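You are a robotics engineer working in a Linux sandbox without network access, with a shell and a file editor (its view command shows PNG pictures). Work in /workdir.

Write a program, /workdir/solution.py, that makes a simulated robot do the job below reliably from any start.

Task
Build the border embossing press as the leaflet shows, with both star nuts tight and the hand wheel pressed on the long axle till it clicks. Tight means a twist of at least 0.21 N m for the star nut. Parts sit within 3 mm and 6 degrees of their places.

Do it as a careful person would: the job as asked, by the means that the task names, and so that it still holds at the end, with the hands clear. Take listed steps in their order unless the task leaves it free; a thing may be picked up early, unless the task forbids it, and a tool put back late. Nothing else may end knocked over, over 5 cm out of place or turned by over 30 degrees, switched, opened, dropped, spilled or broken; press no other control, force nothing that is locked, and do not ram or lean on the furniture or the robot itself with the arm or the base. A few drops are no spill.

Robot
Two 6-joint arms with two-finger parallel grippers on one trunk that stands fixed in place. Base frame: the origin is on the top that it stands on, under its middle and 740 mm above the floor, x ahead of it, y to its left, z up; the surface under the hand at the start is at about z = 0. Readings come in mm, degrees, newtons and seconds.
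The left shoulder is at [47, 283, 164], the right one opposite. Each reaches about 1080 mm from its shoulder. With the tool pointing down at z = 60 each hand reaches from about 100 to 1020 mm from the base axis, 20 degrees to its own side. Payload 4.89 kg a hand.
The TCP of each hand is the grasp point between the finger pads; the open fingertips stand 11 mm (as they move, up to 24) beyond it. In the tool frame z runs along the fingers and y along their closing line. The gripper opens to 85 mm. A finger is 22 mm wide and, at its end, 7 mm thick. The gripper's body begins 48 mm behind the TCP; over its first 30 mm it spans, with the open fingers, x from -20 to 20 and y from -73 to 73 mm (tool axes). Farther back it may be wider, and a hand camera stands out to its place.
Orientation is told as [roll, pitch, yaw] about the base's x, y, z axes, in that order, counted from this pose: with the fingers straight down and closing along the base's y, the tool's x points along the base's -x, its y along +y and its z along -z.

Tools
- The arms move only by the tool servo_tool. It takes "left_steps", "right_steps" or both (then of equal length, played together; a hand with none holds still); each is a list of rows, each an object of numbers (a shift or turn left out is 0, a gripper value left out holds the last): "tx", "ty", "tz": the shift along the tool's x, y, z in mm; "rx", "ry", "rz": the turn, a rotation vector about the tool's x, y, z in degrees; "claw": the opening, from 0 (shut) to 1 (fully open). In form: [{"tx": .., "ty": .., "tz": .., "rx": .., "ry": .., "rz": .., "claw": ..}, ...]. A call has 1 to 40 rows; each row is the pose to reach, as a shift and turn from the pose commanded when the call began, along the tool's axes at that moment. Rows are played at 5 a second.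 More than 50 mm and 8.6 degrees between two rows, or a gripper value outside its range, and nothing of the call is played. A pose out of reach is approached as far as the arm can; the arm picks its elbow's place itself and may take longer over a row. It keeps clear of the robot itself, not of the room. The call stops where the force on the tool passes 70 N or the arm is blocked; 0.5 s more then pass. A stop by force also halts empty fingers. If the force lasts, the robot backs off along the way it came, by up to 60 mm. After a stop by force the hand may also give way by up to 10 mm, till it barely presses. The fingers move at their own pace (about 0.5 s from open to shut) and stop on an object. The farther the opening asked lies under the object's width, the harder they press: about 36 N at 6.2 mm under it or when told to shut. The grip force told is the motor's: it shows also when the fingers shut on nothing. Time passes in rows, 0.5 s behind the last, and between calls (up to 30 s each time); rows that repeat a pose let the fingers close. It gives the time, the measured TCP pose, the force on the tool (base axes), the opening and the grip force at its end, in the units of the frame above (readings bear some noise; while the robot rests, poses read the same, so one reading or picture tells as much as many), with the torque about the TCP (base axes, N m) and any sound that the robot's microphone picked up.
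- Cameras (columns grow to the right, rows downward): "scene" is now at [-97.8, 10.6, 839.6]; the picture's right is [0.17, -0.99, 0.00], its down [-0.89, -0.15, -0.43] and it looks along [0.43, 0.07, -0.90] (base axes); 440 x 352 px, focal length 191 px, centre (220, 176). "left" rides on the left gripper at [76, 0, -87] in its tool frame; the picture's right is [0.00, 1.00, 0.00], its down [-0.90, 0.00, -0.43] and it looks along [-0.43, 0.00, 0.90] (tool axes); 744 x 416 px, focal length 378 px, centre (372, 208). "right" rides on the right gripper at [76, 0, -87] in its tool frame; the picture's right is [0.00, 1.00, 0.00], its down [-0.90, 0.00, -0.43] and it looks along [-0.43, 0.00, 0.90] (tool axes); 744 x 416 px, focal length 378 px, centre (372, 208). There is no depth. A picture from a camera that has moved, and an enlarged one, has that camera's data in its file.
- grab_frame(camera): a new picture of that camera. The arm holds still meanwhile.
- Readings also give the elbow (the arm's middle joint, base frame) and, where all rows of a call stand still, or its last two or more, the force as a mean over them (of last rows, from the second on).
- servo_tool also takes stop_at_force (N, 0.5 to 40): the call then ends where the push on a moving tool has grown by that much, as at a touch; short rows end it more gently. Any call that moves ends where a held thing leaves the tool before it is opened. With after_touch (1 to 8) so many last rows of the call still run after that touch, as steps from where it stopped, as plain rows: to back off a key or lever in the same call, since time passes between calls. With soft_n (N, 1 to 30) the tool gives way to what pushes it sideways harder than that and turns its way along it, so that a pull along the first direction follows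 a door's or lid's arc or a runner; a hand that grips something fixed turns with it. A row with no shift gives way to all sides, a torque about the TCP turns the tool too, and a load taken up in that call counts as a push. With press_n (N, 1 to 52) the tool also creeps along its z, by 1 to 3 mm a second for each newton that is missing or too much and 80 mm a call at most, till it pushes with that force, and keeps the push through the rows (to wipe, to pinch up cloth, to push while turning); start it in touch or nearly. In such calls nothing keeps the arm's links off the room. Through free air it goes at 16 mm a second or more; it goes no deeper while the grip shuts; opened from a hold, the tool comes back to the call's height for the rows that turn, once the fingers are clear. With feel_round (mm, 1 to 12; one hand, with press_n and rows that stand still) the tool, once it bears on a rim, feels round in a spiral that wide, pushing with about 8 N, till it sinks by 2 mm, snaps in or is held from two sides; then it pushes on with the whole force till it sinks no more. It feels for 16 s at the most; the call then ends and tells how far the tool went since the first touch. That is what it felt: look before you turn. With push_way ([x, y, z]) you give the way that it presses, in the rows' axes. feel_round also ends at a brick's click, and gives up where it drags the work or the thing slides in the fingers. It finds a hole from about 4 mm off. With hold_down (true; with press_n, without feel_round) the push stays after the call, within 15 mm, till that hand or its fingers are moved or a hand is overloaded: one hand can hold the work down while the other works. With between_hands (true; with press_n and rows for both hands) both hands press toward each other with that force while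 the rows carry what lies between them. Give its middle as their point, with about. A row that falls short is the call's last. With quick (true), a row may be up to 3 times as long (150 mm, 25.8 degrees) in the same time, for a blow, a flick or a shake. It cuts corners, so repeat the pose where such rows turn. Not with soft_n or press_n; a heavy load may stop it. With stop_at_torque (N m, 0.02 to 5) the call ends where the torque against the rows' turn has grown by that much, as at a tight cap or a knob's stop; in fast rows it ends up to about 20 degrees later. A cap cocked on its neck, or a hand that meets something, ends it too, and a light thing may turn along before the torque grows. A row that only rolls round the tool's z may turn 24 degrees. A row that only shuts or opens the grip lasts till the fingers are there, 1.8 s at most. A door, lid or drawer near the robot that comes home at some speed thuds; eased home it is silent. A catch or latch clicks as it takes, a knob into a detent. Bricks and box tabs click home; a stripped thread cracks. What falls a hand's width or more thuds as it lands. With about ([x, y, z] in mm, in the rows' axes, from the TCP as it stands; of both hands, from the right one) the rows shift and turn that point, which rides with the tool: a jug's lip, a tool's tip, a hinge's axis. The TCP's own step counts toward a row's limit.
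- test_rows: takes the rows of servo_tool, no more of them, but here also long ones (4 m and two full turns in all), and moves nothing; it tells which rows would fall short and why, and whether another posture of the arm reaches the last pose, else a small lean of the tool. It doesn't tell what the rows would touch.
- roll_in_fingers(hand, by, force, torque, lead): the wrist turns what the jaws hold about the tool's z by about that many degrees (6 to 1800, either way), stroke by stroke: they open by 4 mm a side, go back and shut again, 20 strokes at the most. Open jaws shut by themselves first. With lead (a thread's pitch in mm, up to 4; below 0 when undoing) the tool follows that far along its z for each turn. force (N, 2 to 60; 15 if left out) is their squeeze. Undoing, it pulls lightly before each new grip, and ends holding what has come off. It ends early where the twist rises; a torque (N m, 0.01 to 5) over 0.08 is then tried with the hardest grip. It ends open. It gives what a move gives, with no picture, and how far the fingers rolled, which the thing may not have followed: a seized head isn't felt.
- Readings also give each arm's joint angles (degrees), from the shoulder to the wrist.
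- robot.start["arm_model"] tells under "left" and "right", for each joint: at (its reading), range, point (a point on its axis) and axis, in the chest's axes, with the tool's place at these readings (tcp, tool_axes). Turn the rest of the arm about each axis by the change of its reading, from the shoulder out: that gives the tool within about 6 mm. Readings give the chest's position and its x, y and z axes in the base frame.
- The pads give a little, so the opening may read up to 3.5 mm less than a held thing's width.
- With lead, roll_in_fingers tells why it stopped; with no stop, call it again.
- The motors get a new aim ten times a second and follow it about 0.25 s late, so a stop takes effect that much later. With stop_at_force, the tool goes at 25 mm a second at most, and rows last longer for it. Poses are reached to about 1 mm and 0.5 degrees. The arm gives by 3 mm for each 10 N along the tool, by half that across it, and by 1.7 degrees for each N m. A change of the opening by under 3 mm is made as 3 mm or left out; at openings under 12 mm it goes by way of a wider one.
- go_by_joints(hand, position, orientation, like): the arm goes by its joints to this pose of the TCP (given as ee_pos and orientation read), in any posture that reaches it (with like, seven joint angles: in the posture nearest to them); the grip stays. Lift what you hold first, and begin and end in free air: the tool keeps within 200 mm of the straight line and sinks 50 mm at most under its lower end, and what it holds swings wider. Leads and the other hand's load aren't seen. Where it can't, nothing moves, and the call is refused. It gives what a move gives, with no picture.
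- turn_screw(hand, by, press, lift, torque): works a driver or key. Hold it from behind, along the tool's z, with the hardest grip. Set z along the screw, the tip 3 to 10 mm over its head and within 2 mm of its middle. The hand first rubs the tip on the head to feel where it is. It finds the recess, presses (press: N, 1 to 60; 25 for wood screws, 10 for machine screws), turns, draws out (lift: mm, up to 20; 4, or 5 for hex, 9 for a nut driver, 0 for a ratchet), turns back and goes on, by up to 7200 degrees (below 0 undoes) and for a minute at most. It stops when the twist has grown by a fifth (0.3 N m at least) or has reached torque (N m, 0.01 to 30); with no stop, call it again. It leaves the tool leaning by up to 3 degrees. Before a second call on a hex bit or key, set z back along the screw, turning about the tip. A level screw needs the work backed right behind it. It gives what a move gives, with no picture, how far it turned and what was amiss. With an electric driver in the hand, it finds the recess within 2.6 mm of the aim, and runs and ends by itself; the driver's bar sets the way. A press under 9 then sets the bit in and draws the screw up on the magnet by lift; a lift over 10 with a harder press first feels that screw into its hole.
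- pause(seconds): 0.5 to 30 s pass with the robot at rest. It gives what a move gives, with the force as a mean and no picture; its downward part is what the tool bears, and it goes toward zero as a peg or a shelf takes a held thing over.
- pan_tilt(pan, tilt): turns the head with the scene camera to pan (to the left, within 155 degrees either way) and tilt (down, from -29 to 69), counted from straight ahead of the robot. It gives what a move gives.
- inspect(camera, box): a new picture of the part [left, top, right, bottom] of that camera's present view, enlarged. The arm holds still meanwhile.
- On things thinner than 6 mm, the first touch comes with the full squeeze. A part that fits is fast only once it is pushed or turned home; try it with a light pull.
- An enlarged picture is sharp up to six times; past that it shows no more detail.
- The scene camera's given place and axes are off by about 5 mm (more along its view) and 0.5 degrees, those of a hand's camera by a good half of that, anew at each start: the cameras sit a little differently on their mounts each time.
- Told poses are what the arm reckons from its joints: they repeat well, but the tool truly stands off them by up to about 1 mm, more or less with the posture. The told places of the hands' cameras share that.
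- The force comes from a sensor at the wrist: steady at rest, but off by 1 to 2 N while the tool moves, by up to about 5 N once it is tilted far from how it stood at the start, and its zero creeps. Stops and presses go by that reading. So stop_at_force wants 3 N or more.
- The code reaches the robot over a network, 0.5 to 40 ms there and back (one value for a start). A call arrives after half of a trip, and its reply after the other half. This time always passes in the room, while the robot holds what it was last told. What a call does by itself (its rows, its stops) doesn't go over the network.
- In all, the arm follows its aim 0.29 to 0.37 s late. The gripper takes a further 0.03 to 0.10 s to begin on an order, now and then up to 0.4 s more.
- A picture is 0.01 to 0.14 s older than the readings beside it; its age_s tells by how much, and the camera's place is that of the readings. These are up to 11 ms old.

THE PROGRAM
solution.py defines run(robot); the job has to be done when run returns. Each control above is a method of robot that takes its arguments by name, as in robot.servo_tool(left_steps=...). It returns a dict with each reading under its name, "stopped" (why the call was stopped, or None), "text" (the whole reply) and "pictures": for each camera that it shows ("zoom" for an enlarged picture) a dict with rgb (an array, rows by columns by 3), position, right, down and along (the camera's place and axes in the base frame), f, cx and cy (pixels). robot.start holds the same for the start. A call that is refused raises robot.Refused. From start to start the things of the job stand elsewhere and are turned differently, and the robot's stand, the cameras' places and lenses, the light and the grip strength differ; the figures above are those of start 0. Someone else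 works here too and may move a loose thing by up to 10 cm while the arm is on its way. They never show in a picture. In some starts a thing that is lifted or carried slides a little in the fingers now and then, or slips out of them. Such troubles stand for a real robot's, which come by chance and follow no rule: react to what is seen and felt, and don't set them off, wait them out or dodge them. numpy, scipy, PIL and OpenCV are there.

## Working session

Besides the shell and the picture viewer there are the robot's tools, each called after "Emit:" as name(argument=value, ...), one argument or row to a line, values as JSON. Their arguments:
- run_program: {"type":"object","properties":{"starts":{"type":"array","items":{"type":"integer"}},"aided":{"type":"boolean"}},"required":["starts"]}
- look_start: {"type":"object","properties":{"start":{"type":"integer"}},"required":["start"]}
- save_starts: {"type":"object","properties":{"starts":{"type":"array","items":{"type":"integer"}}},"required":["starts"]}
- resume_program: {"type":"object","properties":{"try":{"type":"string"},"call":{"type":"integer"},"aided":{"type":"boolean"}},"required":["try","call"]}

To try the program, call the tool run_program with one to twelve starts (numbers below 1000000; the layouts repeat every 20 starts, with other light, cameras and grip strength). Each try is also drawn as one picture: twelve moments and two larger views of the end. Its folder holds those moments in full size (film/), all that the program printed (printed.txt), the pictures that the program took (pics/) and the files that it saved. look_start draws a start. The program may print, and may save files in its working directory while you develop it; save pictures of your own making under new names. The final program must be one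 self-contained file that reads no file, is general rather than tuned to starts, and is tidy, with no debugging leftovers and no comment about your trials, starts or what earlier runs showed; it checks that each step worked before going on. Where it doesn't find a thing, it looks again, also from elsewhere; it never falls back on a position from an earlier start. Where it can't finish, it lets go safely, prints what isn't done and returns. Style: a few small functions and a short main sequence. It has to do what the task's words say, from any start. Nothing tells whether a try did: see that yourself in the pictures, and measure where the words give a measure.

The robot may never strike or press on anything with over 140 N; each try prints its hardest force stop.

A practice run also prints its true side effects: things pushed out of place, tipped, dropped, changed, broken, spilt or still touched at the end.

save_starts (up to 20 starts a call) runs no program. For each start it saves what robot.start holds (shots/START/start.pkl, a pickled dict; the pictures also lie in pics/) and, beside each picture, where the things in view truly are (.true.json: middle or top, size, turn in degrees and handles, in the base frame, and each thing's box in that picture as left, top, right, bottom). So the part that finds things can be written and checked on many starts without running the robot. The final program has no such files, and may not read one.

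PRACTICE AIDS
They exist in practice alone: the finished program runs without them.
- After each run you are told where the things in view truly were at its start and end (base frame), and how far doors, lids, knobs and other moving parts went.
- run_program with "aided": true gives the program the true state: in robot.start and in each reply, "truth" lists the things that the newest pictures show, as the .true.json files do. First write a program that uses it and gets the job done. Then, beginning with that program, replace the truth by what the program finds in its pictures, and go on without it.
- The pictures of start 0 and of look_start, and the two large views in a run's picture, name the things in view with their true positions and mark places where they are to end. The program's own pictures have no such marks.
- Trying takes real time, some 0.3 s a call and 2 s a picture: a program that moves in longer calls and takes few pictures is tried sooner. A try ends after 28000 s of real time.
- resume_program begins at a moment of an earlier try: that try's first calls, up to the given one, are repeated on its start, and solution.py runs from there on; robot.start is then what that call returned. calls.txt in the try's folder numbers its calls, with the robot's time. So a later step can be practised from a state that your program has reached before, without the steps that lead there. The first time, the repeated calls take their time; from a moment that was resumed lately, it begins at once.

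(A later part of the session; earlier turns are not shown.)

Emit:
run_program(
  starts=[150,151,152,153,154,155,156,157,158,159],
)

```text
start 150: the program ran to its end; ended at 1570 s after 697 calls; force stops 0; side effects: none; picture: runs/046_start150/film.png
truly, at the start (base frame, mm): brass block middle [299.0, 355.0, 17.0], turned -126.0 degrees; brass block middle [488.0, -222.0, 17.0], turned 11.0 degrees; white block middle [233.0, -9.0, 24.0], turned 119.0 degrees; black block middle [181.0, -73.0, 22.0], turned 6.0 degrees; rubber roller middle [440.0, 356.0, 24.0], turned 180.0 degrees; pattern roller middle [370.0, 365.0, 24.0], turned -180.0 degrees; top plate middle [440.0, -75.0, 21.0], turned -90.0 degrees; feed tray middle [292.0, -128.0, 34.0], turned -163.0 degrees; feed tray middle [413.0, 538.0, 34.0], turned -75.0 degrees; hand wheel middle [251.0, -194.0, 32.0], turned -141.0 degrees; star nut middle [477.0, 109.0, 17.0], turned -65.0 degrees; star nut middle [377.0, -200.0, 17.0], turned 60.0 degrees; press leaflet middle [621.0, 204.0, 133.0], turned -88.0 degrees; press frame middle [355.0, 150.0, 70.0], turned -90.0 degrees; blue project board middle [335.0, 150.0, 9.0], turned -90.0 degrees; napkin middle [381.0, 711.0, 27.0], its own corners [[279.0, 817.0, 45.0], [317.0, 680.0, 0.0], [472.0, 615.0, 8.0], [531.0, 696.0, 15.0]], 23% lying open
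truly, at the end (base frame, mm): brass block middle [355.0, 204.0, 47.0], turned 90.0 degrees; brass block middle [355.0, 97.0, 47.0], turned 90.0 degrees; white block middle [354.0, 204.0, 70.0], turned 90.0 degrees; white block middle [355.0, 97.0, 70.0], turned 90.0 degrees; black block middle [355.0, 98.0, 98.0], turned 90.0 degrees; black block middle [354.0, 204.0, 98.0], turned 90.0 degrees; rubber roller middle [355.0, 143.0, 55.0], turned -180.0 degrees; pattern roller middle [355.0, 150.0, 85.0], turned -180.0 degrees; top plate middle [354.0, 150.0, 116.0], turned -90.0 degrees; feed tray middle [404.0, 150.0, 52.0], turned -90.0 degrees; feed tray middle [305.0, 150.0, 52.0], turned -90.0 degrees; hand wheel middle [356.0, 74.0, 55.0], turned 0.0 degrees; star nut middle [375.0, 203.0, 128.0], turned -61.0 degrees; star nut middle [335.0, 97.0, 128.0], turned 62.0 degrees; napkin middle [381.0, 711.0, 27.0], its own corners [[279.0, 817.0, 45.0], [317.0, 680.0, 0.0], [472.0, 615.0, 8.0], [531.0, 696.0, 15.0]], 23% lying open; gold ribbon reel middle [646.0, -454.0, 30.0], turned 90.0 degrees
Hitch: the white block has slipped.
The press is built.

start 151: the program ran to its end; ended at 1502 s after 682 calls; force stops 0; side effects: none; picture: runs/046_start151/film.png
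truly, at the start (base frame, mm): brass block middle [480.0, 429.0, 17.0], turned 163.0 degrees; brass block middle [340.0, -35.0, 17.0], turned -87.0 degrees; white block middle [336.0, 248.0, 24.0], turned 25.0 degrees; white block middle [268.0, -41.0, 24.0], turned 50.0 degrees; black block middle [279.0, 328.0, 22.0], turned 81.0 degrees; black block middle [176.0, -315.0, 13.0], turned -69.0 degrees; rubber roller middle [490.0, 306.0, 24.0], turned 180.0 degrees; pattern roller middle [420.0, 315.0, 24.0], turned -180.0 degrees; top plate middle [490.0, -125.0, 21.0], turned -90.0 degrees; feed tray middle [537.0, -270.0, 34.0], turned -95.0 degrees; feed tray middle [423.0, 545.0, 24.0], turned 97.0 degrees; hand wheel middle [301.0, -244.0, 32.0], turned -141.0 degrees; star nut middle [407.0, -90.0, 17.0], turned -90.0 degrees; star nut middle [357.0, -104.0, 17.0], turned -109.0 degrees; press leaflet middle [677.0, 139.0, 133.0], turned -90.0 degrees; press frame middle [405.0, 100.0, 70.0], turned -90.0 degrees
truly, at the end (base frame, mm): brass block middle [405.0, 47.0, 47.0], turned 90.0 degrees; brass block middle [405.0, 154.0, 47.0], turned -90.0 degrees; white block middle [404.0, 154.0, 70.0], turned 90.0 degrees; white block middle [405.0, 47.0, 70.0], turned 90.0 degrees; black block middle [404.0, 153.0, 98.0], turned 91.0 degrees; black block middle [405.0, 47.0, 98.0], turned -90.0 degrees; rubber roller middle [404.0, 92.0, 55.0], turned 0.0 degrees; pattern roller middle [404.0, 101.0, 85.0], turned 1.0 degrees; top plate middle [404.0, 101.0, 116.0], turned -90.0 degrees; feed tray middle [454.0, 101.0, 52.0], turned -90.0 degrees; feed tray middle [355.0, 100.0, 52.0], turned -90.0 degrees; hand wheel middle [405.0, 23.0, 55.0], turned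 1.0 degrees; star nut middle [424.0, 153.0, 128.0], turned -83.0 degrees; star nut middle [385.0, 47.0, 128.0], turned -119.0 degrees; napkin middle [431.0, 661.0, 27.0], its own corners [[330.0, 768.0, 44.0], [367.0, 629.0, 0.0], [522.0, 565.0, 8.0], [581.0, 646.0, 15.0]], 23% lying open; gold ribbon reel middle [696.0, -504.0, 30.0], turned 90.0 degrees
The press is built.

start 152: the program ran to its end; ended at 1627 s after 767 calls; force stops 0; side effects: none; picture: runs/046_start152/film.png
truly, at the start (base frame, mm): brass block middle [340.0, 185.0, 17.0], turned -93.0 degrees; brass block middle [554.0, -285.0, 16.0], turned 136.0 degrees; white block middle [332.0, 393.0, 24.0], turned 117.0 degrees; white block middle [248.0, -122.0, 24.0], turned -67.0 degrees; black block middle [263.0, 280.0, 22.0], turned 39.0 degrees; black block middle [285.0, -204.0, 22.0], turned 151.0 degrees; rubber roller middle [490.0, 256.0, 24.0], turned 180.0 degrees; pattern roller middle [420.0, 265.0, 24.0], turned -180.0 degrees; top plate middle [490.0, -175.0, 21.0], turned -90.0 degrees; feed tray middle [460.0, -338.0, 34.0], turned -74.0 degrees; feed tray middle [412.0, 429.0, 34.0], turned -90.0 degrees; hand wheel middle [301.0, -294.0, 32.0], turned -141.0 degrees; star nut middle [373.0, -153.0, 17.0], turned -135.0 degrees; star nut middle [363.0, -327.0, 17.0], turned -105.0 degrees; press leaflet middle [678.0, 13.0, 133.0], turned -90.0 degrees; press frame middle [405.0, 50.0, 70.0], turned -90.0 degrees
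truly, at the end (base frame, mm): brass block middle [404.0, 103.0, 47.0], turned -90.0 degrees; white block middle [405.0, -3.0, 70.0], turned 90.0 degrees; black block middle [405.0, 103.0, 98.0], turned 90.0 degrees; black block middle [405.0, -3.0, 98.0], turned 90.0 degrees; rubber roller middle [405.0, 42.0, 55.0], turned -180.0 degrees; pattern roller middle [405.0, 50.0, 85.0], turned -180.0 degrees; top plate middle [405.0, 50.0, 116.0], turned -90.0 degrees; feed tray middle [355.0, 50.0, 52.0], turned -90.0 degrees; feed tray middle [454.0, 50.0, 52.0], turned -89.0 degrees; hand wheel middle [405.0, -27.0, 55.0], turned 4.0 degrees; star nut middle [424.0, 103.0, 128.0], turned 160.0 degrees; star nut middle [385.0, -3.0, 128.0], turned -123.0 degrees; napkin middle [430.0, 611.0, 27.0], its own corners [[329.0, 717.0, 45.0], [367.0, 580.0, 0.0], [522.0, 516.0, 8.0], [581.0, 597.0, 15.0]], 23% lying open; gold ribbon reel middle [696.0, -554.0, 30.0], turned 90.0 degrees; pink ribbon reel middle [700.0, -550.0, 10.0], turned 90.0 degrees
The press is built.

start 153: the program ran to its end; ended at 1019 s after 479 calls; force stops 0; side effects: none; picture: runs/046_start153/film.png
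truly, at the start (base frame, mm): brass block middle [412.0, 223.0, 17.0], turned 80.0 degrees; brass block middle [404.0, -336.0, 17.0], turned 105.0 degrees; white block middle [288.0, 19.0, 24.0], turned -166.0 degrees; white block middle [232.0, -255.0, 24.0], turned -174.0 degrees; black block middle [250.0, 128.0, 22.0], turned 144.0 degrees; rubber roller middle [490.0, 106.0, 24.0], turned 180.0 degrees; pattern roller middle [420.0, 115.0, 24.0], turned -180.0 degrees; top plate middle [490.0, -325.0, 21.0], turned -90.0 degrees; feed tray middle [375.0, -537.0, 24.0], turned -95.0 degrees; feed tray middle [537.0, 247.0, 34.0], turned -166.0 degrees; hand wheel middle [301.0, -444.0, 32.0], turned -141.0 degrees; star nut middle [546.0, -267.0, 17.0], turned 92.0 degrees; star nut middle [527.0, -462.0, 17.0], turned -112.0 degrees; press leaflet middle [678.0, -121.0, 133.0], turned -88.0 degrees; press frame middle [405.0, -100.0, 70.0], turned -90.0 degrees; blue project board middle [385.0, -100.0, 9.0], turned -90.0 degrees
truly, at the end (base frame, mm): brass block middle [405.0, -47.0, 47.0], turned 90.0 degrees; brass block middle [404.0, -336.0, 17.0], turned 105.0 degrees; white block middle [288.0, 19.0, 24.0], turned -166.0 degrees; white block middle [232.0, -255.0, 24.0], turned -174.0 degrees; black block middle [250.0, 128.0, 22.0], turned 144.0 degrees; rubber roller middle [490.0, 106.0, 24.0], turned 180.0 degrees; pattern roller middle [420.0, 117.0, 24.0], turned 0.0 degrees; top plate middle [490.0, -325.0, 21.0], turned -90.0 degrees; feed tray middle [375.0, -537.0, 24.0], turned -95.0 degrees; feed tray middle [537.0, 247.0, 34.0], turned -166.0 degrees; hand wheel middle [301.0, -444.0, 32.0], turned -142.0 degrees; star nut middle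 [546.0, -267.0, 17.0], turned 92.0 degrees; star nut middle [527.0, -462.0, 17.0], turned -112.0 degrees; napkin middle [431.0, 461.0, 27.0], its own corners [[329.0, 567.0, 45.0], [367.0, 430.0, 0.0], [522.0, 365.0, 8.0], [581.0, 446.0, 15.0]], 23% lying open; patterned paper pad middle [665.0, 540.0, 5.0], turned -83.0 degrees
Hitch: the fingers missed the brass block.
Hitch: the fingers missed the brass block.
Hitch: the fingers missed the brass block.
Hitch: the fingers missed the brass block.
Hitch: the fingers missed the brass block.
Hitch: the fingers missed the brass block.
Hitch: the fingers missed the brass block.
Hitch: the fingers missed the brass block.
Hitch: the fingers missed the brass block.
Hitch: the fingers missed the brass block.
Hitch: the fingers missed the brass block.
Hitch: the fingers missed the brass block.
Hitch: the fingers missed the brass block.
Not done: brass block, rubber roller, white block, white block, pattern roller, black block, black block, feed tray, feed tray, top plate, star nut, star nut, hand wheel.

start 154: the program ran to its end; ended at 831 s after 488 calls; force stops 0; side effects: none; picture: runs/046_start154/film.png
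truly, at the start (base frame, mm): brass block middle [563.0, -153.0, 13.0], turned -128.0 degrees; white block middle [201.0, 259.0, 15.0], turned 155.0 degrees; white block middle [255.0, -47.0, 24.0], turned -134.0 degrees; black block middle [316.0, 405.0, 22.0], turned 112.0 degrees; black block middle [219.0, -345.0, 13.0], turned 105.0 degrees; rubber roller middle [490.0, 306.0, 24.0], turned 180.0 degrees; pattern roller middle [420.0, 315.0, 24.0], turned -180.0 degrees; top plate middle [490.0, -125.0, 21.0], turned -90.0 degrees; feed tray middle [449.0, -287.0, 34.0], turned -17.0 degrees; feed tray middle [535.0, 545.0, 24.0], turned -94.0 degrees; hand wheel middle [301.0, -244.0, 32.0], turned -141.0 degrees; star nut middle [418.0, -57.0, 17.0], turned -132.0 degrees; press leaflet middle [683.0, 96.0, 133.0], turned -90.0 degrees; press frame middle [405.0, 100.0, 70.0], turned -90.0 degrees; blue project board middle [385.0, 100.0, 9.0], turned -90.0 degrees; teal ribbon reel middle [720.0, -400.0, 10.0], turned 90.0 degrees
truly, at the end (base frame, mm): white block middle [405.0, 153.0, 70.0], turned -90.0 degrees; black block middle [405.0, 153.0, 98.0], turned 90.0 degrees; black block middle [224.0, -440.0, 13.0], turned 104.0 degrees; rubber roller middle [405.0, 90.0, 55.0], turned 0.0 degrees; pattern roller middle [406.0, 100.0, 85.0], turned 180.0 degrees; top plate middle [490.0, -125.0, 21.0], turned -90.0 degrees; feed tray middle [449.0, -287.0, 34.0], turned -17.0 degrees; feed tray middle [535.0, 545.0, 24.0], turned -94.0 degrees; hand wheel middle [301.0, -244.0, 32.0], turned -143.0 degrees; star nut middle [361.0, -187.0, 17.0], turned -121.0 degrees; napkin middle [431.0, 661.0, 27.0], its own corners [[329.0, 767.0, 45.0],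 [367.0, 629.0, 0.0], [520.0, 565.0, 0.0], [581.0, 646.0, 15.0]], 23% lying open; gold ribbon reel middle [696.0, -504.0, 30.0], turned 90.0 degrees; pink ribbon reel middle [700.0, -500.0, 10.0], turned 90.0 degrees
Hitch: the black block has moved.
Hitch: the black block was not where it had been.
Hitch: the black block was not where it had been.
Hitch: the black block was not where it had been.
Hitch: the black block was not where it had been.
Hitch: the black block was not where it had been.
Hitch: the black block was not where it had been.
Hitch: the black block was not where it had been.
Hitch: the black block was not where it had been.
Hitch: the black block was not where it had been.
Hitch: the black block was not where it had been.
Hitch: the black block was not where it had been.
Not done: black block, feed tray, feed tray, top plate, star nut, star nut, hand wheel.

start 155: the program ran to its end; ended at 1760 s after 768 calls; force stops 0; side effects: none; picture: runs/046_start155/film.png
truly, at the start (base frame, mm): brass block middle [563.0, 393.0, 12.0], turned -11.0 degrees; brass block middle [364.0, -241.0, 17.0], turned -127.0 degrees; white block middle [338.0, 437.0, 24.0], turned -161.0 degrees; white block middle [208.0, -75.0, 20.0], turned -51.0 degrees; black block middle [246.0, 310.0, 22.0], turned -66.0 degrees; black block middle [283.0, -127.0, 22.0], turned 8.0 degrees; rubber roller middle [490.0, 306.0, 24.0], turned 180.0 degrees; pattern roller middle [420.0, 315.0, 24.0], turned -180.0 degrees; top plate middle [490.0, -125.0, 21.0], turned -90.0 degrees; feed tray middle [481.0, -345.0, 24.0], turned -84.0 degrees; feed tray middle [487.0, 450.0, 34.0], turned -176.0 degrees; hand wheel middle [301.0, -244.0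, 32.0], turned -141.0 degrees; star nut middle [435.0, -90.0, 17.0], turned -94.0 degrees; star nut middle [567.0, -159.0, 13.0], turned -90.0 degrees; press leaflet middle [673.0, 95.0, 133.0], turned -91.0 degrees; teal ribbon reel middle [720.0, -400.0, 10.0], turned 90.0 degrees
truly, at the end (base frame, mm): brass block middle [405.0, 154.0, 47.0], turned 90.0 degrees; white block middle [405.0, 154.0, 70.0], turned 90.0 degrees; white block middle [405.0, 47.0, 70.0], turned -90.0 degrees; black block middle [405.0, 154.0, 98.0], turned -90.0 degrees; black block middle [404.0, 47.0, 98.0], turned -91.0 degrees; rubber roller middle [405.0, 92.0, 55.0], turned 0.0 degrees; pattern roller middle [404.0, 100.0, 85.0], turned 0.0 degrees; top plate middle [405.0, 100.0, 116.0], turned -90.0 degrees; feed tray middle [355.0, 100.0, 52.0], turned 90.0 degrees; feed tray middle [454.0, 100.0, 52.0], turned 90.0 degrees; hand wheel middle [405.0, 23.0, 55.0], turned 1.0 degrees; star nut middle [425.0, 153.0, 128.0], turned -86.0 degrees; star nut middle [385.0, 47.0, 128.0], turned -41.0 degrees; napkin middle [431.0, 661.0, 27.0], its own corners [[329.0, 767.0, 45.0], [367.0, 630.0, 0.0], [522.0, 565.0, 8.0], [581.0, 646.0, 15.0]], 23% lying open; gold ribbon reel middle [696.0, -504.0, 30.0], turned 90.0 degrees; pink ribbon reel middle [700.0, -500.0, 10.0], turned 90.0 degrees
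Hitch: the white block has moved.
Hitch: the white block was not where it had been.
Hitch: the white block has slipped.
The press is built.

start 156: the program ran to its end; ended at 1405 s after 643 calls; force stops 0; side effects: none; picture: runs/046_start156/film.png
truly, at the start (base frame, mm): brass block middle [501.0, 369.0, 17.0], turned 26.0 degrees; brass block middle [352.0, -192.0, 17.0], turned -2.0 degrees; white block middle [208.0, 207.0, 20.0], turned -121.0 degrees; white block middle [281.0, -124.0, 24.0], turned -23.0 degrees; black block middle [294.0, 339.0, 22.0], turned -172.0 degrees; black block middle [289.0, -201.0, 22.0], turned 37.0 degrees; rubber roller middle [490.0, 256.0, 24.0], turned 180.0 degrees; pattern roller middle [420.0, 265.0, 24.0], turned -180.0 degrees; top plate middle [490.0, -175.0, 21.0], turned -90.0 degrees; feed tray middle [525.0, -328.0, 34.0], turned -44.0 degrees; feed tray middle [545.0, 481.0, 21.0], turned -47.0 degrees; hand wheel middle [301.0, -294.0, 32.0], turned -141.0 degrees; star nut middle [390.0, -61.0, 17.0], turned 47.0 degrees; star nut middle [396.0, -320.0, 17.0], turned 79.0 degrees; press leaflet middle [675.0, 18.0, 133.0], turned -89.0 degrees; press frame middle [405.0, 50.0, 70.0], turned -90.0 degrees
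truly, at the end (base frame, mm): brass block middle [405.0, 104.0, 47.0], turned 90.0 degrees; white block middle [405.0, 104.0, 70.0], turned -90.0 degrees; white block middle [405.0, -3.0, 70.0], turned -90.0 degrees; black block middle [404.0, 104.0, 98.0], turned 90.0 degrees; black block middle [405.0, -3.0, 98.0], turned 90.0 degrees; rubber roller middle [405.0, 43.0, 55.0], turned 1.0 degrees; pattern roller middle [405.0, 50.0, 85.0], turned 180.0 degrees; top plate middle [404.0, 50.0, 116.0], turned -89.0 degrees; feed tray middle [455.0, 51.0, 52.0], turned -90.0 degrees; feed tray middle [354.0, 50.0, 52.0], turned -90.0 degrees; hand wheel middle [405.0, -26.0, 55.0], turned -180.0 degrees; star nut middle [424.0, 104.0, 128.0], turned -79.0 degrees; star nut middle [385.0, -2.0, 128.0], turned 86.0 degrees; napkin middle [430.0, 610.0, 27.0], its own corners [[329.0, 718.0, 44.0], [367.0, 580.0, 0.0], [518.0, 515.0, 4.0], [581.0, 597.0, 15.0]], 23% lying open; gold ribbon reel middle [696.0, -554.0, 30.0], turned 90.0 degrees; pink ribbon reel middle [700.0, -550.0, 10.0], turned 90.0 degrees
The press is built.

start 157: the program ran to its end; ended at 1587 s after 699 calls; force stops 0; side effects: none; picture: runs/046_start157/film.png
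truly, at the start (base frame, mm): brass block middle [483.0, -283.0, 17.0], turned 130.0 degrees; white block middle [288.0, 160.0, 24.0], turned -167.0 degrees; white block middle [197.0, -139.0, 11.0], turned 153.0 degrees; black block middle [241.0, 291.0, 22.0], turned 31.0 degrees; black block middle [196.0, -398.0, 13.0], turned -15.0 degrees; rubber roller middle [490.0, 256.0, 24.0], turned 180.0 degrees; pattern roller middle [420.0, 265.0, 24.0], turned -180.0 degrees; top plate middle [490.0, -175.0, 21.0], turned -90.0 degrees; feed tray middle [546.0, -306.0, 34.0], turned -4.0 degrees; feed tray middle [461.0, 485.0, 24.0], turned 93.0 degrees; hand wheel middle [301.0, -294.0, 32.0], turned -141.0 degrees; press leaflet middle [672.0, -13.0, 133.0], turned -93.0 degrees; press frame middle [405.0, 50.0, 70.0], turned -90.0 degrees; blue project board middle [385.0, 50.0, 9.0], turned -90.0 degrees
truly, at the end (base frame, mm): brass block middle [405.0, 104.0, 47.0], turned -90.0 degrees; white block middle [405.0, 104.0, 70.0], turned -90.0 degrees; white block middle [404.0, -3.0, 70.0], turned 89.0 degrees; black block middle [405.0, 103.0, 98.0], turned 90.0 degrees; black block middle [404.0, -3.0, 98.0], turned 90.0 degrees; rubber roller middle [404.0, 42.0, 55.0], turned 0.0 degrees; pattern roller middle [405.0, 50.0, 85.0], turned 180.0 degrees; top plate middle [405.0, 50.0, 116.0], turned -90.0 degrees; feed tray middle [455.0, 50.0, 52.0], turned -90.0 degrees; feed tray middle [355.0, 50.0, 52.0], turned -90.0 degrees; hand wheel middle [404.0, -27.0, 55.0], turned 179.0 degrees; star nut middle [425.0, 103.0, 128.0], turned -119.0 degrees; star nut middle [385.0, -3.0, 128.0], turned -170.0 degrees; napkin middle [431.0, 611.0, 27.0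], its own corners [[329.0, 717.0, 45.0], [367.0, 580.0, 0.0], [522.0, 515.0, 8.0], [581.0, 596.0, 15.0]], 23% lying open; gold ribbon reel middle [696.0, -554.0, 30.0], turned 90.0 degrees; pink ribbon reel middle [700.0, -550.0, 10.0], turned 90.0 degrees
The press is built.

start 158: the program ran to its end; ended at 1407 s after 644 calls; force stops 0; side effects: none; picture: runs/046_start158/film.png
truly, at the start (base frame, mm): brass block middle [353.0, 288.0, 17.0], turned -147.0 degrees; white block middle [285.0, 211.0, 24.0], turned -100.0 degrees; white block middle [330.0, -217.0, 24.0], turned 69.0 degrees; black block middle [313.0, 344.0, 22.0], turned 168.0 degrees; black block middle [236.0, -179.0, 22.0], turned 154.0 degrees; rubber roller middle [490.0, 256.0, 24.0], turned 180.0 degrees; pattern roller middle [420.0, 265.0, 24.0], turned -180.0 degrees; top plate middle [490.0, -175.0, 21.0], turned -90.0 degrees; feed tray middle [473.0, -333.0, 34.0], turned 178.0 degrees; feed tray middle [447.0, 492.0, 21.0], turned 26.0 degrees; hand wheel middle [301.0, -294.0, 32.0], turned -141.0 degrees; star nut middle [385.0, -278.0, 17.0], turned -4.0 degrees; press leaflet middle [680.0, -40.0, 133.0], turned -90.0 degrees; teal ribbon reel middle [720.0, -450.0, 10.0], turned 90.0 degrees; press frame middle [405.0, 50.0, 70.0], turned -90.0 degrees; gold ribbon reel middle [696.0, -554.0, 30.0], turned 90.0 degrees
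truly, at the end (base frame, mm): brass block middle [404.0, 104.0, 47.0], turned -90.0 degrees; white block middle [404.0, 104.0, 70.0], turned -90.0 degrees; white block middle [404.0, -3.0, 70.0], turned 90.0 degrees; black block middle [404.0, 104.0, 98.0], turned 90.0 degrees; black block middle [405.0, -3.0, 98.0], turned 90.0 degrees; rubber roller middle [404.0, 42.0, 55.0], turned 0.0 degrees; pattern roller middle [404.0, 51.0, 85.0], turned -180.0 degrees; top plate middle [405.0, 50.0, 116.0], turned -90.0 degrees; feed tray middle [454.0, 51.0, 52.0], turned -90.0 degrees; feed tray middle [355.0, 51.0, 52.0], turned -90.0 degrees; hand wheel middle [405.0, -27.0, 55.0], turned 180.0 degrees; star nut middle [424.0, 103.0, 128.0], turned -157.0 degrees; star nut middle [384.0, -3.0, 128.0], turned 8.0 degrees; napkin middle [432.0, 608.0, 25.0], its own corners [[351.0, 727.0, 30.0], [363.0, 577.0, 0.0], [523.0, 518.0, 0.0], [581.0, 597.0, 15.0]], 24% lying open; gold ribbon reel middle [696.0, -554.0, 30.0], turned 90.0 degrees
The press is built.

start 159: the program ran to its end; ended at 1448 s after 639 calls; force stops 0; side effects: none; picture: runs/046_start159/film.png
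truly, at the start (base frame, mm): brass block middle [348.0, 298.0, 17.0], turned -13.0 degrees; brass block middle [352.0, -50.0, 17.0], turned 91.0 degrees; white block middle [256.0, 258.0, 24.0], turned -12.0 degrees; white block middle [280.0, -11.0, 24.0], turned 119.0 degrees; black block middle [305.0, 329.0, 22.0], turned 26.0 degrees; black block middle [283.0, -354.0, 13.0], turned -121.0 degrees; rubber roller middle [490.0, 306.0, 24.0], turned 180.0 degrees; pattern roller middle [420.0, 315.0, 24.0], turned -180.0 degrees; top plate middle [490.0, -125.0, 21.0], turned -90.0 degrees; feed tray middle [501.0, -268.0, 34.0], turned -3.0 degrees; feed tray middle [350.0, 532.0, 24.0], turned -86.0 degrees; hand wheel middle [301.0, -244.0, 32.0], turned -141.0 degrees; star nut middle [434.0, -12.0, 17.0], turned 18.0 degrees; star nut middle [373.0, -176.0, 17.0], turned -47.0 degrees; press leaflet middle [673.0, 126.0, 133.0], turned -87.0 degrees; press frame middle [405.0, 100.0, 70.0], turned -90.0 degrees
truly, at the end (base frame, mm): brass block middle [405.0, 154.0, 47.0], turned -90.0 degrees; white block middle [404.0, 154.0, 70.0], turned -90.0 degrees; white block middle [405.0, 47.0, 70.0], turned 90.0 degrees; black block middle [404.0, 154.0, 98.0], turned -90.0 degrees; black block middle [405.0, 47.0, 98.0], turned -90.0 degrees; rubber roller middle [404.0, 92.0, 55.0], turned 0.0 degrees; pattern roller middle [405.0, 100.0, 85.0], turned -180.0 degrees; top plate middle [405.0, 100.0, 116.0], turned -90.0 degrees; feed tray middle [454.0, 101.0, 52.0], turned -90.0 degrees; feed tray middle [354.0, 100.0, 52.0], turned 90.0 degrees; hand wheel middle [405.0, 23.0, 55.0], turned 0.0 degrees; star nut middle [424.0, 153.0, 128.0],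 turned 92.0 degrees; star nut middle [385.0, 47.0, 128.0], turned -67.0 degrees; napkin middle [431.0, 661.0, 27.0], its own corners [[329.0, 767.0, 45.0], [367.0, 630.0, 0.0], [522.0, 565.0, 8.0], [581.0, 646.0, 15.0]], 23% lying open; gold ribbon reel middle [696.0, -504.0, 30.0], turned 90.0 degrees; pink ribbon reel middle [700.0, -500.0, 10.0], turned 90.0 degrees
The press is built.
```

```bash
cd /workdir && ls runs/046_start153 runs/046_start153/pics | head -30; ls runs/046_start153/pics | wc -l; sed -n 1,12p runs/046_start153/calls.txt | cut -c1-250; cat dev/dbg.py; cat dev/lg.sh; cat dev/ed.py
```

```text
runs/046_start153:
calls.txt
film
film.png
pics
printed.txt
solution.py

runs/046_start153/pics:
000_left.json
000_left.png
000_right.json
000_right.png
000_scene.json
000_scene.png
006_left.json
006_left.png
009_left.json
009_left.png
015_right.json
015_right.png
018_right.json
018_right.png
025_zoom.json
025_zoom.png
028_zoom.json
028_zoom.png
032_zoom.json
032_zoom.png
035_zoom.json
246
1 0.1 s test_rows
2 1.9 s servo_tool
3 2.0 s test_rows
4 5.0 s servo_tool
5 5.0 s grab_frame
6 5.1 s test_rows
7 7.4 s servo_tool
8 7.4 s grab_frame
9 7.4 s test_rows
10 10.1 s servo_tool
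11 10.1 s test_rows
12 12.0 s servo_tool


import pickle, time, os
_CALLS=[0]; _T0=time.time()
def note(*a):
    def f(x):
        if isinstance(x,np.ndarray): return np.round(x,1).tolist()
        if isinstance(x,(float,np.floating)): return round(float(x),2)
        if isinstance(x,(tuple,list)): return [f(y) for y in x]
        return x
    with open('log.txt','a') as o: print(f'[{_CALLS[0]}]',*[f(x) for x in a],file=o,flush=True)
_print=print
def print(*a,**k):
    if 'file' not in k: note('PRINT',*a)
    _print(*a,**k)
def keep(views,things,others=()):
    ims=[]
    for view in views:
        im=cv2.resize(view.rgb[:,:,::-1].copy(),(744,416)); k=744/view.size[0]
        for s,p in things:
            for u,v in view.project(visible_edges(view,s,p,[o for o in list(others)+things if o[0] is not s])[0]): cv2.circle(im,(int(((u+.5)*k-.5)*16),int(((v+.5)*k-.5)*16)),10,(0,255,0),-1,cv2.LINE_AA,4)
        ims.append(im[::-1,::-1])
    if ims: cv2.imwrite(f'k{_CALLS[0]:03d}.jpg',np.hstack(ims),[1,80])
_B=[None]
def trace(e):
    import traceback
    return ''.join(traceback.format_exception(e)) if isinstance(e,ValueError) else ''
def state(w):
    b=w.bench
    return dict(calls=_CALLS[0],arms=[dict(mount=a.lens.mount,blue=a.lens.blue,hold=a.hold,foot=a.foot,held=a.held and b.things.index(a.held)) for a in w.arms],
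        board=b.board,bare=np.packbits(b.bare),frame=b.frame,leaflet=b.fixed[-1][1],borders=[p for _,p in b.borders],clutter=[(s.corners,p) for s,p in b.clutter],things=[(t.kind.name,t.pose,bool(t.seat)) for t in b.things])
def dump(views):
    pickle.dump(dict(state=state(_B[0]),views=[dict(told=v.told,mount=v.lens.mount,focal=v.focal,centre=v.centre,png=cv2.imencode('.png',v.rgb)[1],blue=v.lens.blue,tool=v.hand[0][1]) for v in views]),open(f'views_{_CALLS[0]}.pkl','wb'))
class Counted:
    def __init__(s,r): 
        s.r=r; s.start=dict(r.start); s.Refused=r.Refused
        if len(s.start.get('pictures',{}))<3: s.start['pictures']=pickle.load(open('/workdir/shots/0/start.pkl','rb'))['pictures']
    def __getattr__(s,n):
        def call(**k):
            _CALLS[0]+=1; r=getattr(s.r,n)(**k)
            extra=[l for l in r['text'].split('\n') if not l.startswith(('clock','left_','right_','chest','head ','left joints','right joints','hardest press','stops so far')) and 'changed by as much' not in l and 'every row is in' not in l]
            if extra and n not in ('inspect','grab_frame'): note('  #',n,' / '.join(extra)[:130 if n=='test_rows' else 400])
            return r
        return call
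def save(w,name):
    pickle.dump(state(w),open(f'state_{name}.pkl','wb')); note('SAVED',name,'real %.0f cpu %.0f'%(time.time()-_T0,time.process_time()))
def bench_of(st):
    b=Bench.__new__(Bench); K={k.name:k for k in NEEDED}
    b.bare=np.unpackbits(st['bare'])[:GRID[...,0].size].reshape(GRID.shape[:2])>0
    b.board,b.frame=st['board'],st['frame']; b.feet=[(ARM_FOOT,pose(a['foot'])) for a in st['arms']]; b.fixed=b.feet+[(leaflet_shape(424),st['leaflet'])]; b.things=[]; b.clutter=[(Solid([c],step=8),p) for c,p in st.get('clutter',[])]; b.borders=[(BORDER,p) for p in st['borders']]
    for n,p,i in st['things']: b.things.append(Thing(K[n],p)); b.things[-1].seat=min((s for s in SEATS if s.kind is K[n]),key=lambda s:np.linalg.norm(apply(b.frame,s.middle)-p[:3,3])) if i else None
    return b
def restore(w,path):
    st=pickle.load(open(path,'rb')); st=st.get('state',st); _CALLS[0]=st['calls']; b=w.bench=bench_of(st)
    for t in b.things: t.fast=bool(t.seat and t.seat.short)
    for a,d in zip(w.arms,st['arms']): a.lens.mount,a.lens.blue,a.hold=d['mount'],d['blue'],d['hold']; a.held=None if d['held'] is None else b.things[d['held']]
RESUME=None
def resume(w):
    _B[0]=w
    if RESUME: restore(w,RESUME)
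_choose=Builder.choose; _FUT=[0]
def choose(self,seat):
    if _FUT[0]>=2: raise Trouble('given up')
    try: r=_choose(self,seat)
    except Trouble: _FUT[0]+=1; raise
    _FUT[0]=0; return r
Builder.choose=choose
#!/bin/bash
# lg.sh run [from [to]]: the log without the routine lines
f=$(ls -d /workdir/runs/$1*/ | head -1)log.txt
awk -v a=${2:-0} -v b=${3:-99999} '{n=substr($1,2)+0; if(n>=a&&n<=b) print}' $f | grep -vE "${X:-  frame |  part |  error }" | sed -E 's/; the commanded pose.*//; s/, / /g; s/\.0\b//g; s/# test_rows (left|right).*\(row [0-9]+: ([^;]*).*/# test \1 \2/' | cut -c1-${W:-190} | uniq -c -f1 | sed -E 's/^ +1 //; s/^ +([0-9]+) /\1x /'
import glob
def _p(path): return path if '/' in path else glob.glob('/workdir/src/'+path+'*')[0]
def sub(path, old, new, count=1):
    path=_p(path); s=open(path).read(); assert old in s, (path, old); open(path,'w').write(s.replace(old,new,count))
def between(path, start, end, new):
    path=_p(path); s=open(path).read(); a=s.index(start); b=s.index(end,a+1) if end else len(s); open(path,'w').write(s[:a]+new+s[b:])
```

View /workdir/runs/046_start153/film.png

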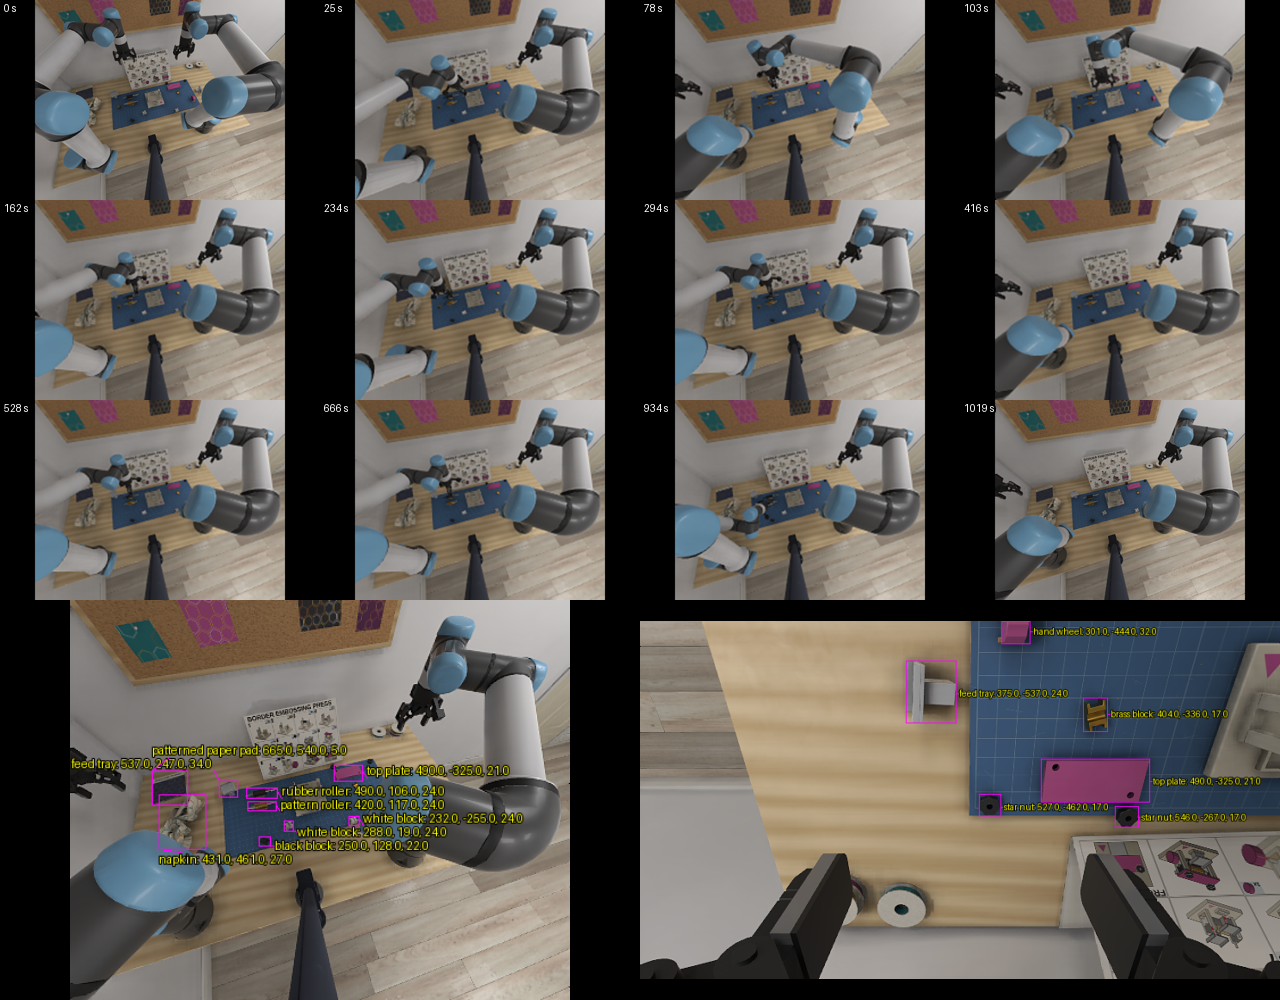

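```bash
cd /workdir && ls runs/046_start153/pics | grep png | tr '\n' ' '; cat > dev/sheet.py <<'E'
import sys,cv2,numpy as np,glob
d=sys.argv[1]; names=sys.argv[3:]
ims=[]
for n in names:
    f=glob.glob(f'{d}/pics/{int(n):03d}_*.png')[0]
    im=cv2.resize(cv2.imread(f),(496,277))[::-1,::-1].copy(); cv2.putText(im,f.split('/')[-1],(5,18),0,0.6,(0,255,255),2); ims.append(im)
while len(ims)%3: ims.append(np.zeros_like(ims[0]))
cv2.imwrite(sys.argv[2],np.vstack([np.hstack(ims[i:i+3]) for i in range(0,len(ims),3)]))
E
echo; ls runs/046_start154/pics | grep png | tr '\n' ' '
```

```text
000_left.png 000_right.png 000_scene.png 006_left.png 009_left.png 015_right.png 018_right.png 025_zoom.png 028_zoom.png 032_zoom.png 035_zoom.png 039_zoom.png 042_zoom.png 048_zoom.png 052_zoom.png 056_zoom.png 059_zoom.png 063_zoom.png 067_zoom.png 073_left.png 076_left.png 082_right.png 085_right.png 088_right.png 092_right.png 098_zoom.png 102_zoom.png 106_zoom.png 110_zoom.png 116_zoom.png 120_zoom.png 125_zoom.png 129_zoom.png 135_zoom.png 138_zoom.png 142_zoom.png 148_zoom.png 151_zoom.png 157_zoom.png 160_zoom.png 166_left.png 169_left.png 174_right.png 177_right.png 180_right.png 183_right.png 189_zoom.png 192_zoom.png 198_zoom.png 201_zoom.png 207_zoom.png 210_zoom.png 215_zoom.png 219_zoom.png 222_zoom.png 225_zoom.png 229_zoom.png 234_left.png 237_left.png 240_left.png 245_right.png 249_right.png 252_right.png 255_zoom.png 258_zoom.png 264_zoom.png 267_zoom.png 272_zoom.png 275_zoom.png 281_zoom.png 284_zoom.png 288_zoom.png 295_zoom.png 298_zoom.png 302_zoom.png 313_zoom.png 314_zoom.png 319_zoom.png 320_zoom.png 325_zoom.png 326_zoom.png 331_zoom.png 334_zoom.png 338_zoom.png 345_zoom.png 348_zoom.png 352_zoom.png 359_zoom.png 362_zoom.png 366_zoom.png 373_zoom.png 376_zoom.png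 380_zoom.png 387_zoom.png 390_zoom.png 394_zoom.png 401_zoom.png 404_zoom.png 408_zoom.png 415_zoom.png 418_zoom.png 422_zoom.png 431_zoom.png 434_zoom.png 438_zoom.png 449_zoom.png 452_zoom.png 455_zoom.png 460_zoom.png 464_zoom.png 467_zoom.png 476_zoom.png 479_zoom.png 483_zoom.png 488_zoom.png 491_zoom.png 495_zoom.png 502_zoom.png 505_zoom.png 508_zoom.png 516_zoom.png 519_zoom.png 522_zoom.png 
000_left.png 000_right.png 000_scene.png 006_left.png 009_left.png 015_right.png 018_right.png 025_zoom.png 028_zoom.png 032_zoom.png 035_zoom.png 039_zoom.png 042_zoom.png 049_zoom.png 052_zoom.png 056_zoom.png 059_zoom.png 063_zoom.png 067_zoom.png 073_left.png 077_left.png 080_left.png 083_left.png 089_right.png 092_right.png 096_zoom.png 099_zoom.png 106_zoom.png 119_zoom.png 120_zoom.png 123_zoom.png 124_zoom.png 129_zoom.png 130_zoom.png 136_zoom.png 139_zoom.png 143_zoom.png 155_zoom.png 156_zoom.png 163_zoom.png 164_zoom.png 168_zoom.png 169_zoom.png 175_zoom.png 178_zoom.png 182_zoom.png 194_zoom.png 195_zoom.png 198_zoom.png 199_zoom.png 206_zoom.png 207_zoom.png 212_zoom.png 216_zoom.png 219_zoom.png 231_zoom.png 232_zoom.png 235_zoom.png 236_zoom.png 240_zoom.png 242_zoom.png 247_zoom.png 250_zoom.png 256_zoom.png 268_zoom.png 269_zoom.png 272_zoom.png 273_zoom.png 277_zoom.png 278_zoom.png 284_zoom.png 287_zoom.png 290_zoom.png 302_zoom.png 303_zoom.png 306_zoom.png 307_zoom.png 312_zoom.png 313_zoom.png 319_zoom.png 322_zoom.png 325_zoom.png 337_zoom.png 338_zoom.png 344_zoom.png 345_zoom.png 350_zoom.png 351_zoom.png 357_zoom.png 358_zoom.png 363_zoom.png 366_zoom.png 370_zoom.png 373_zoom.png 376_zoom.png 379_right.png 382_right.png 385_right.png 388_zoom.png 394_right.png 397_right.png 400_right.png 403_zoom.png 409_right.png 412_right.png 415_right.png 418_zoom.png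 423_right.png 426_right.png 429_right.png 433_zoom.png 438_right.png 441_right.png 444_right.png 447_zoom.png 453_right.png 456_right.png 459_right.png 462_zoom.png 467_right.png 470_right.png 473_right.png 476_zoom.png 482_right.png 485_right.png 488_right.png 491_zoom.png 496_right.png 499_right.png 502_right.png 506_zoom.png 511_right.png 514_right.png 517_right.png 520_zoom.png 525_right.png 528_right.png 531_right.png 
```

```bash
cd /workdir && python dev/sheet.py runs/046_start153 /tmp/a.png 73 76 82 98 102 106 116 125 166 331 334 338 && python dev/sheet.py runs/046_start154 /tmp/b.png 363 366 370 373 376 379 382 385 388 394 403 418
```

```text
(no output)
```

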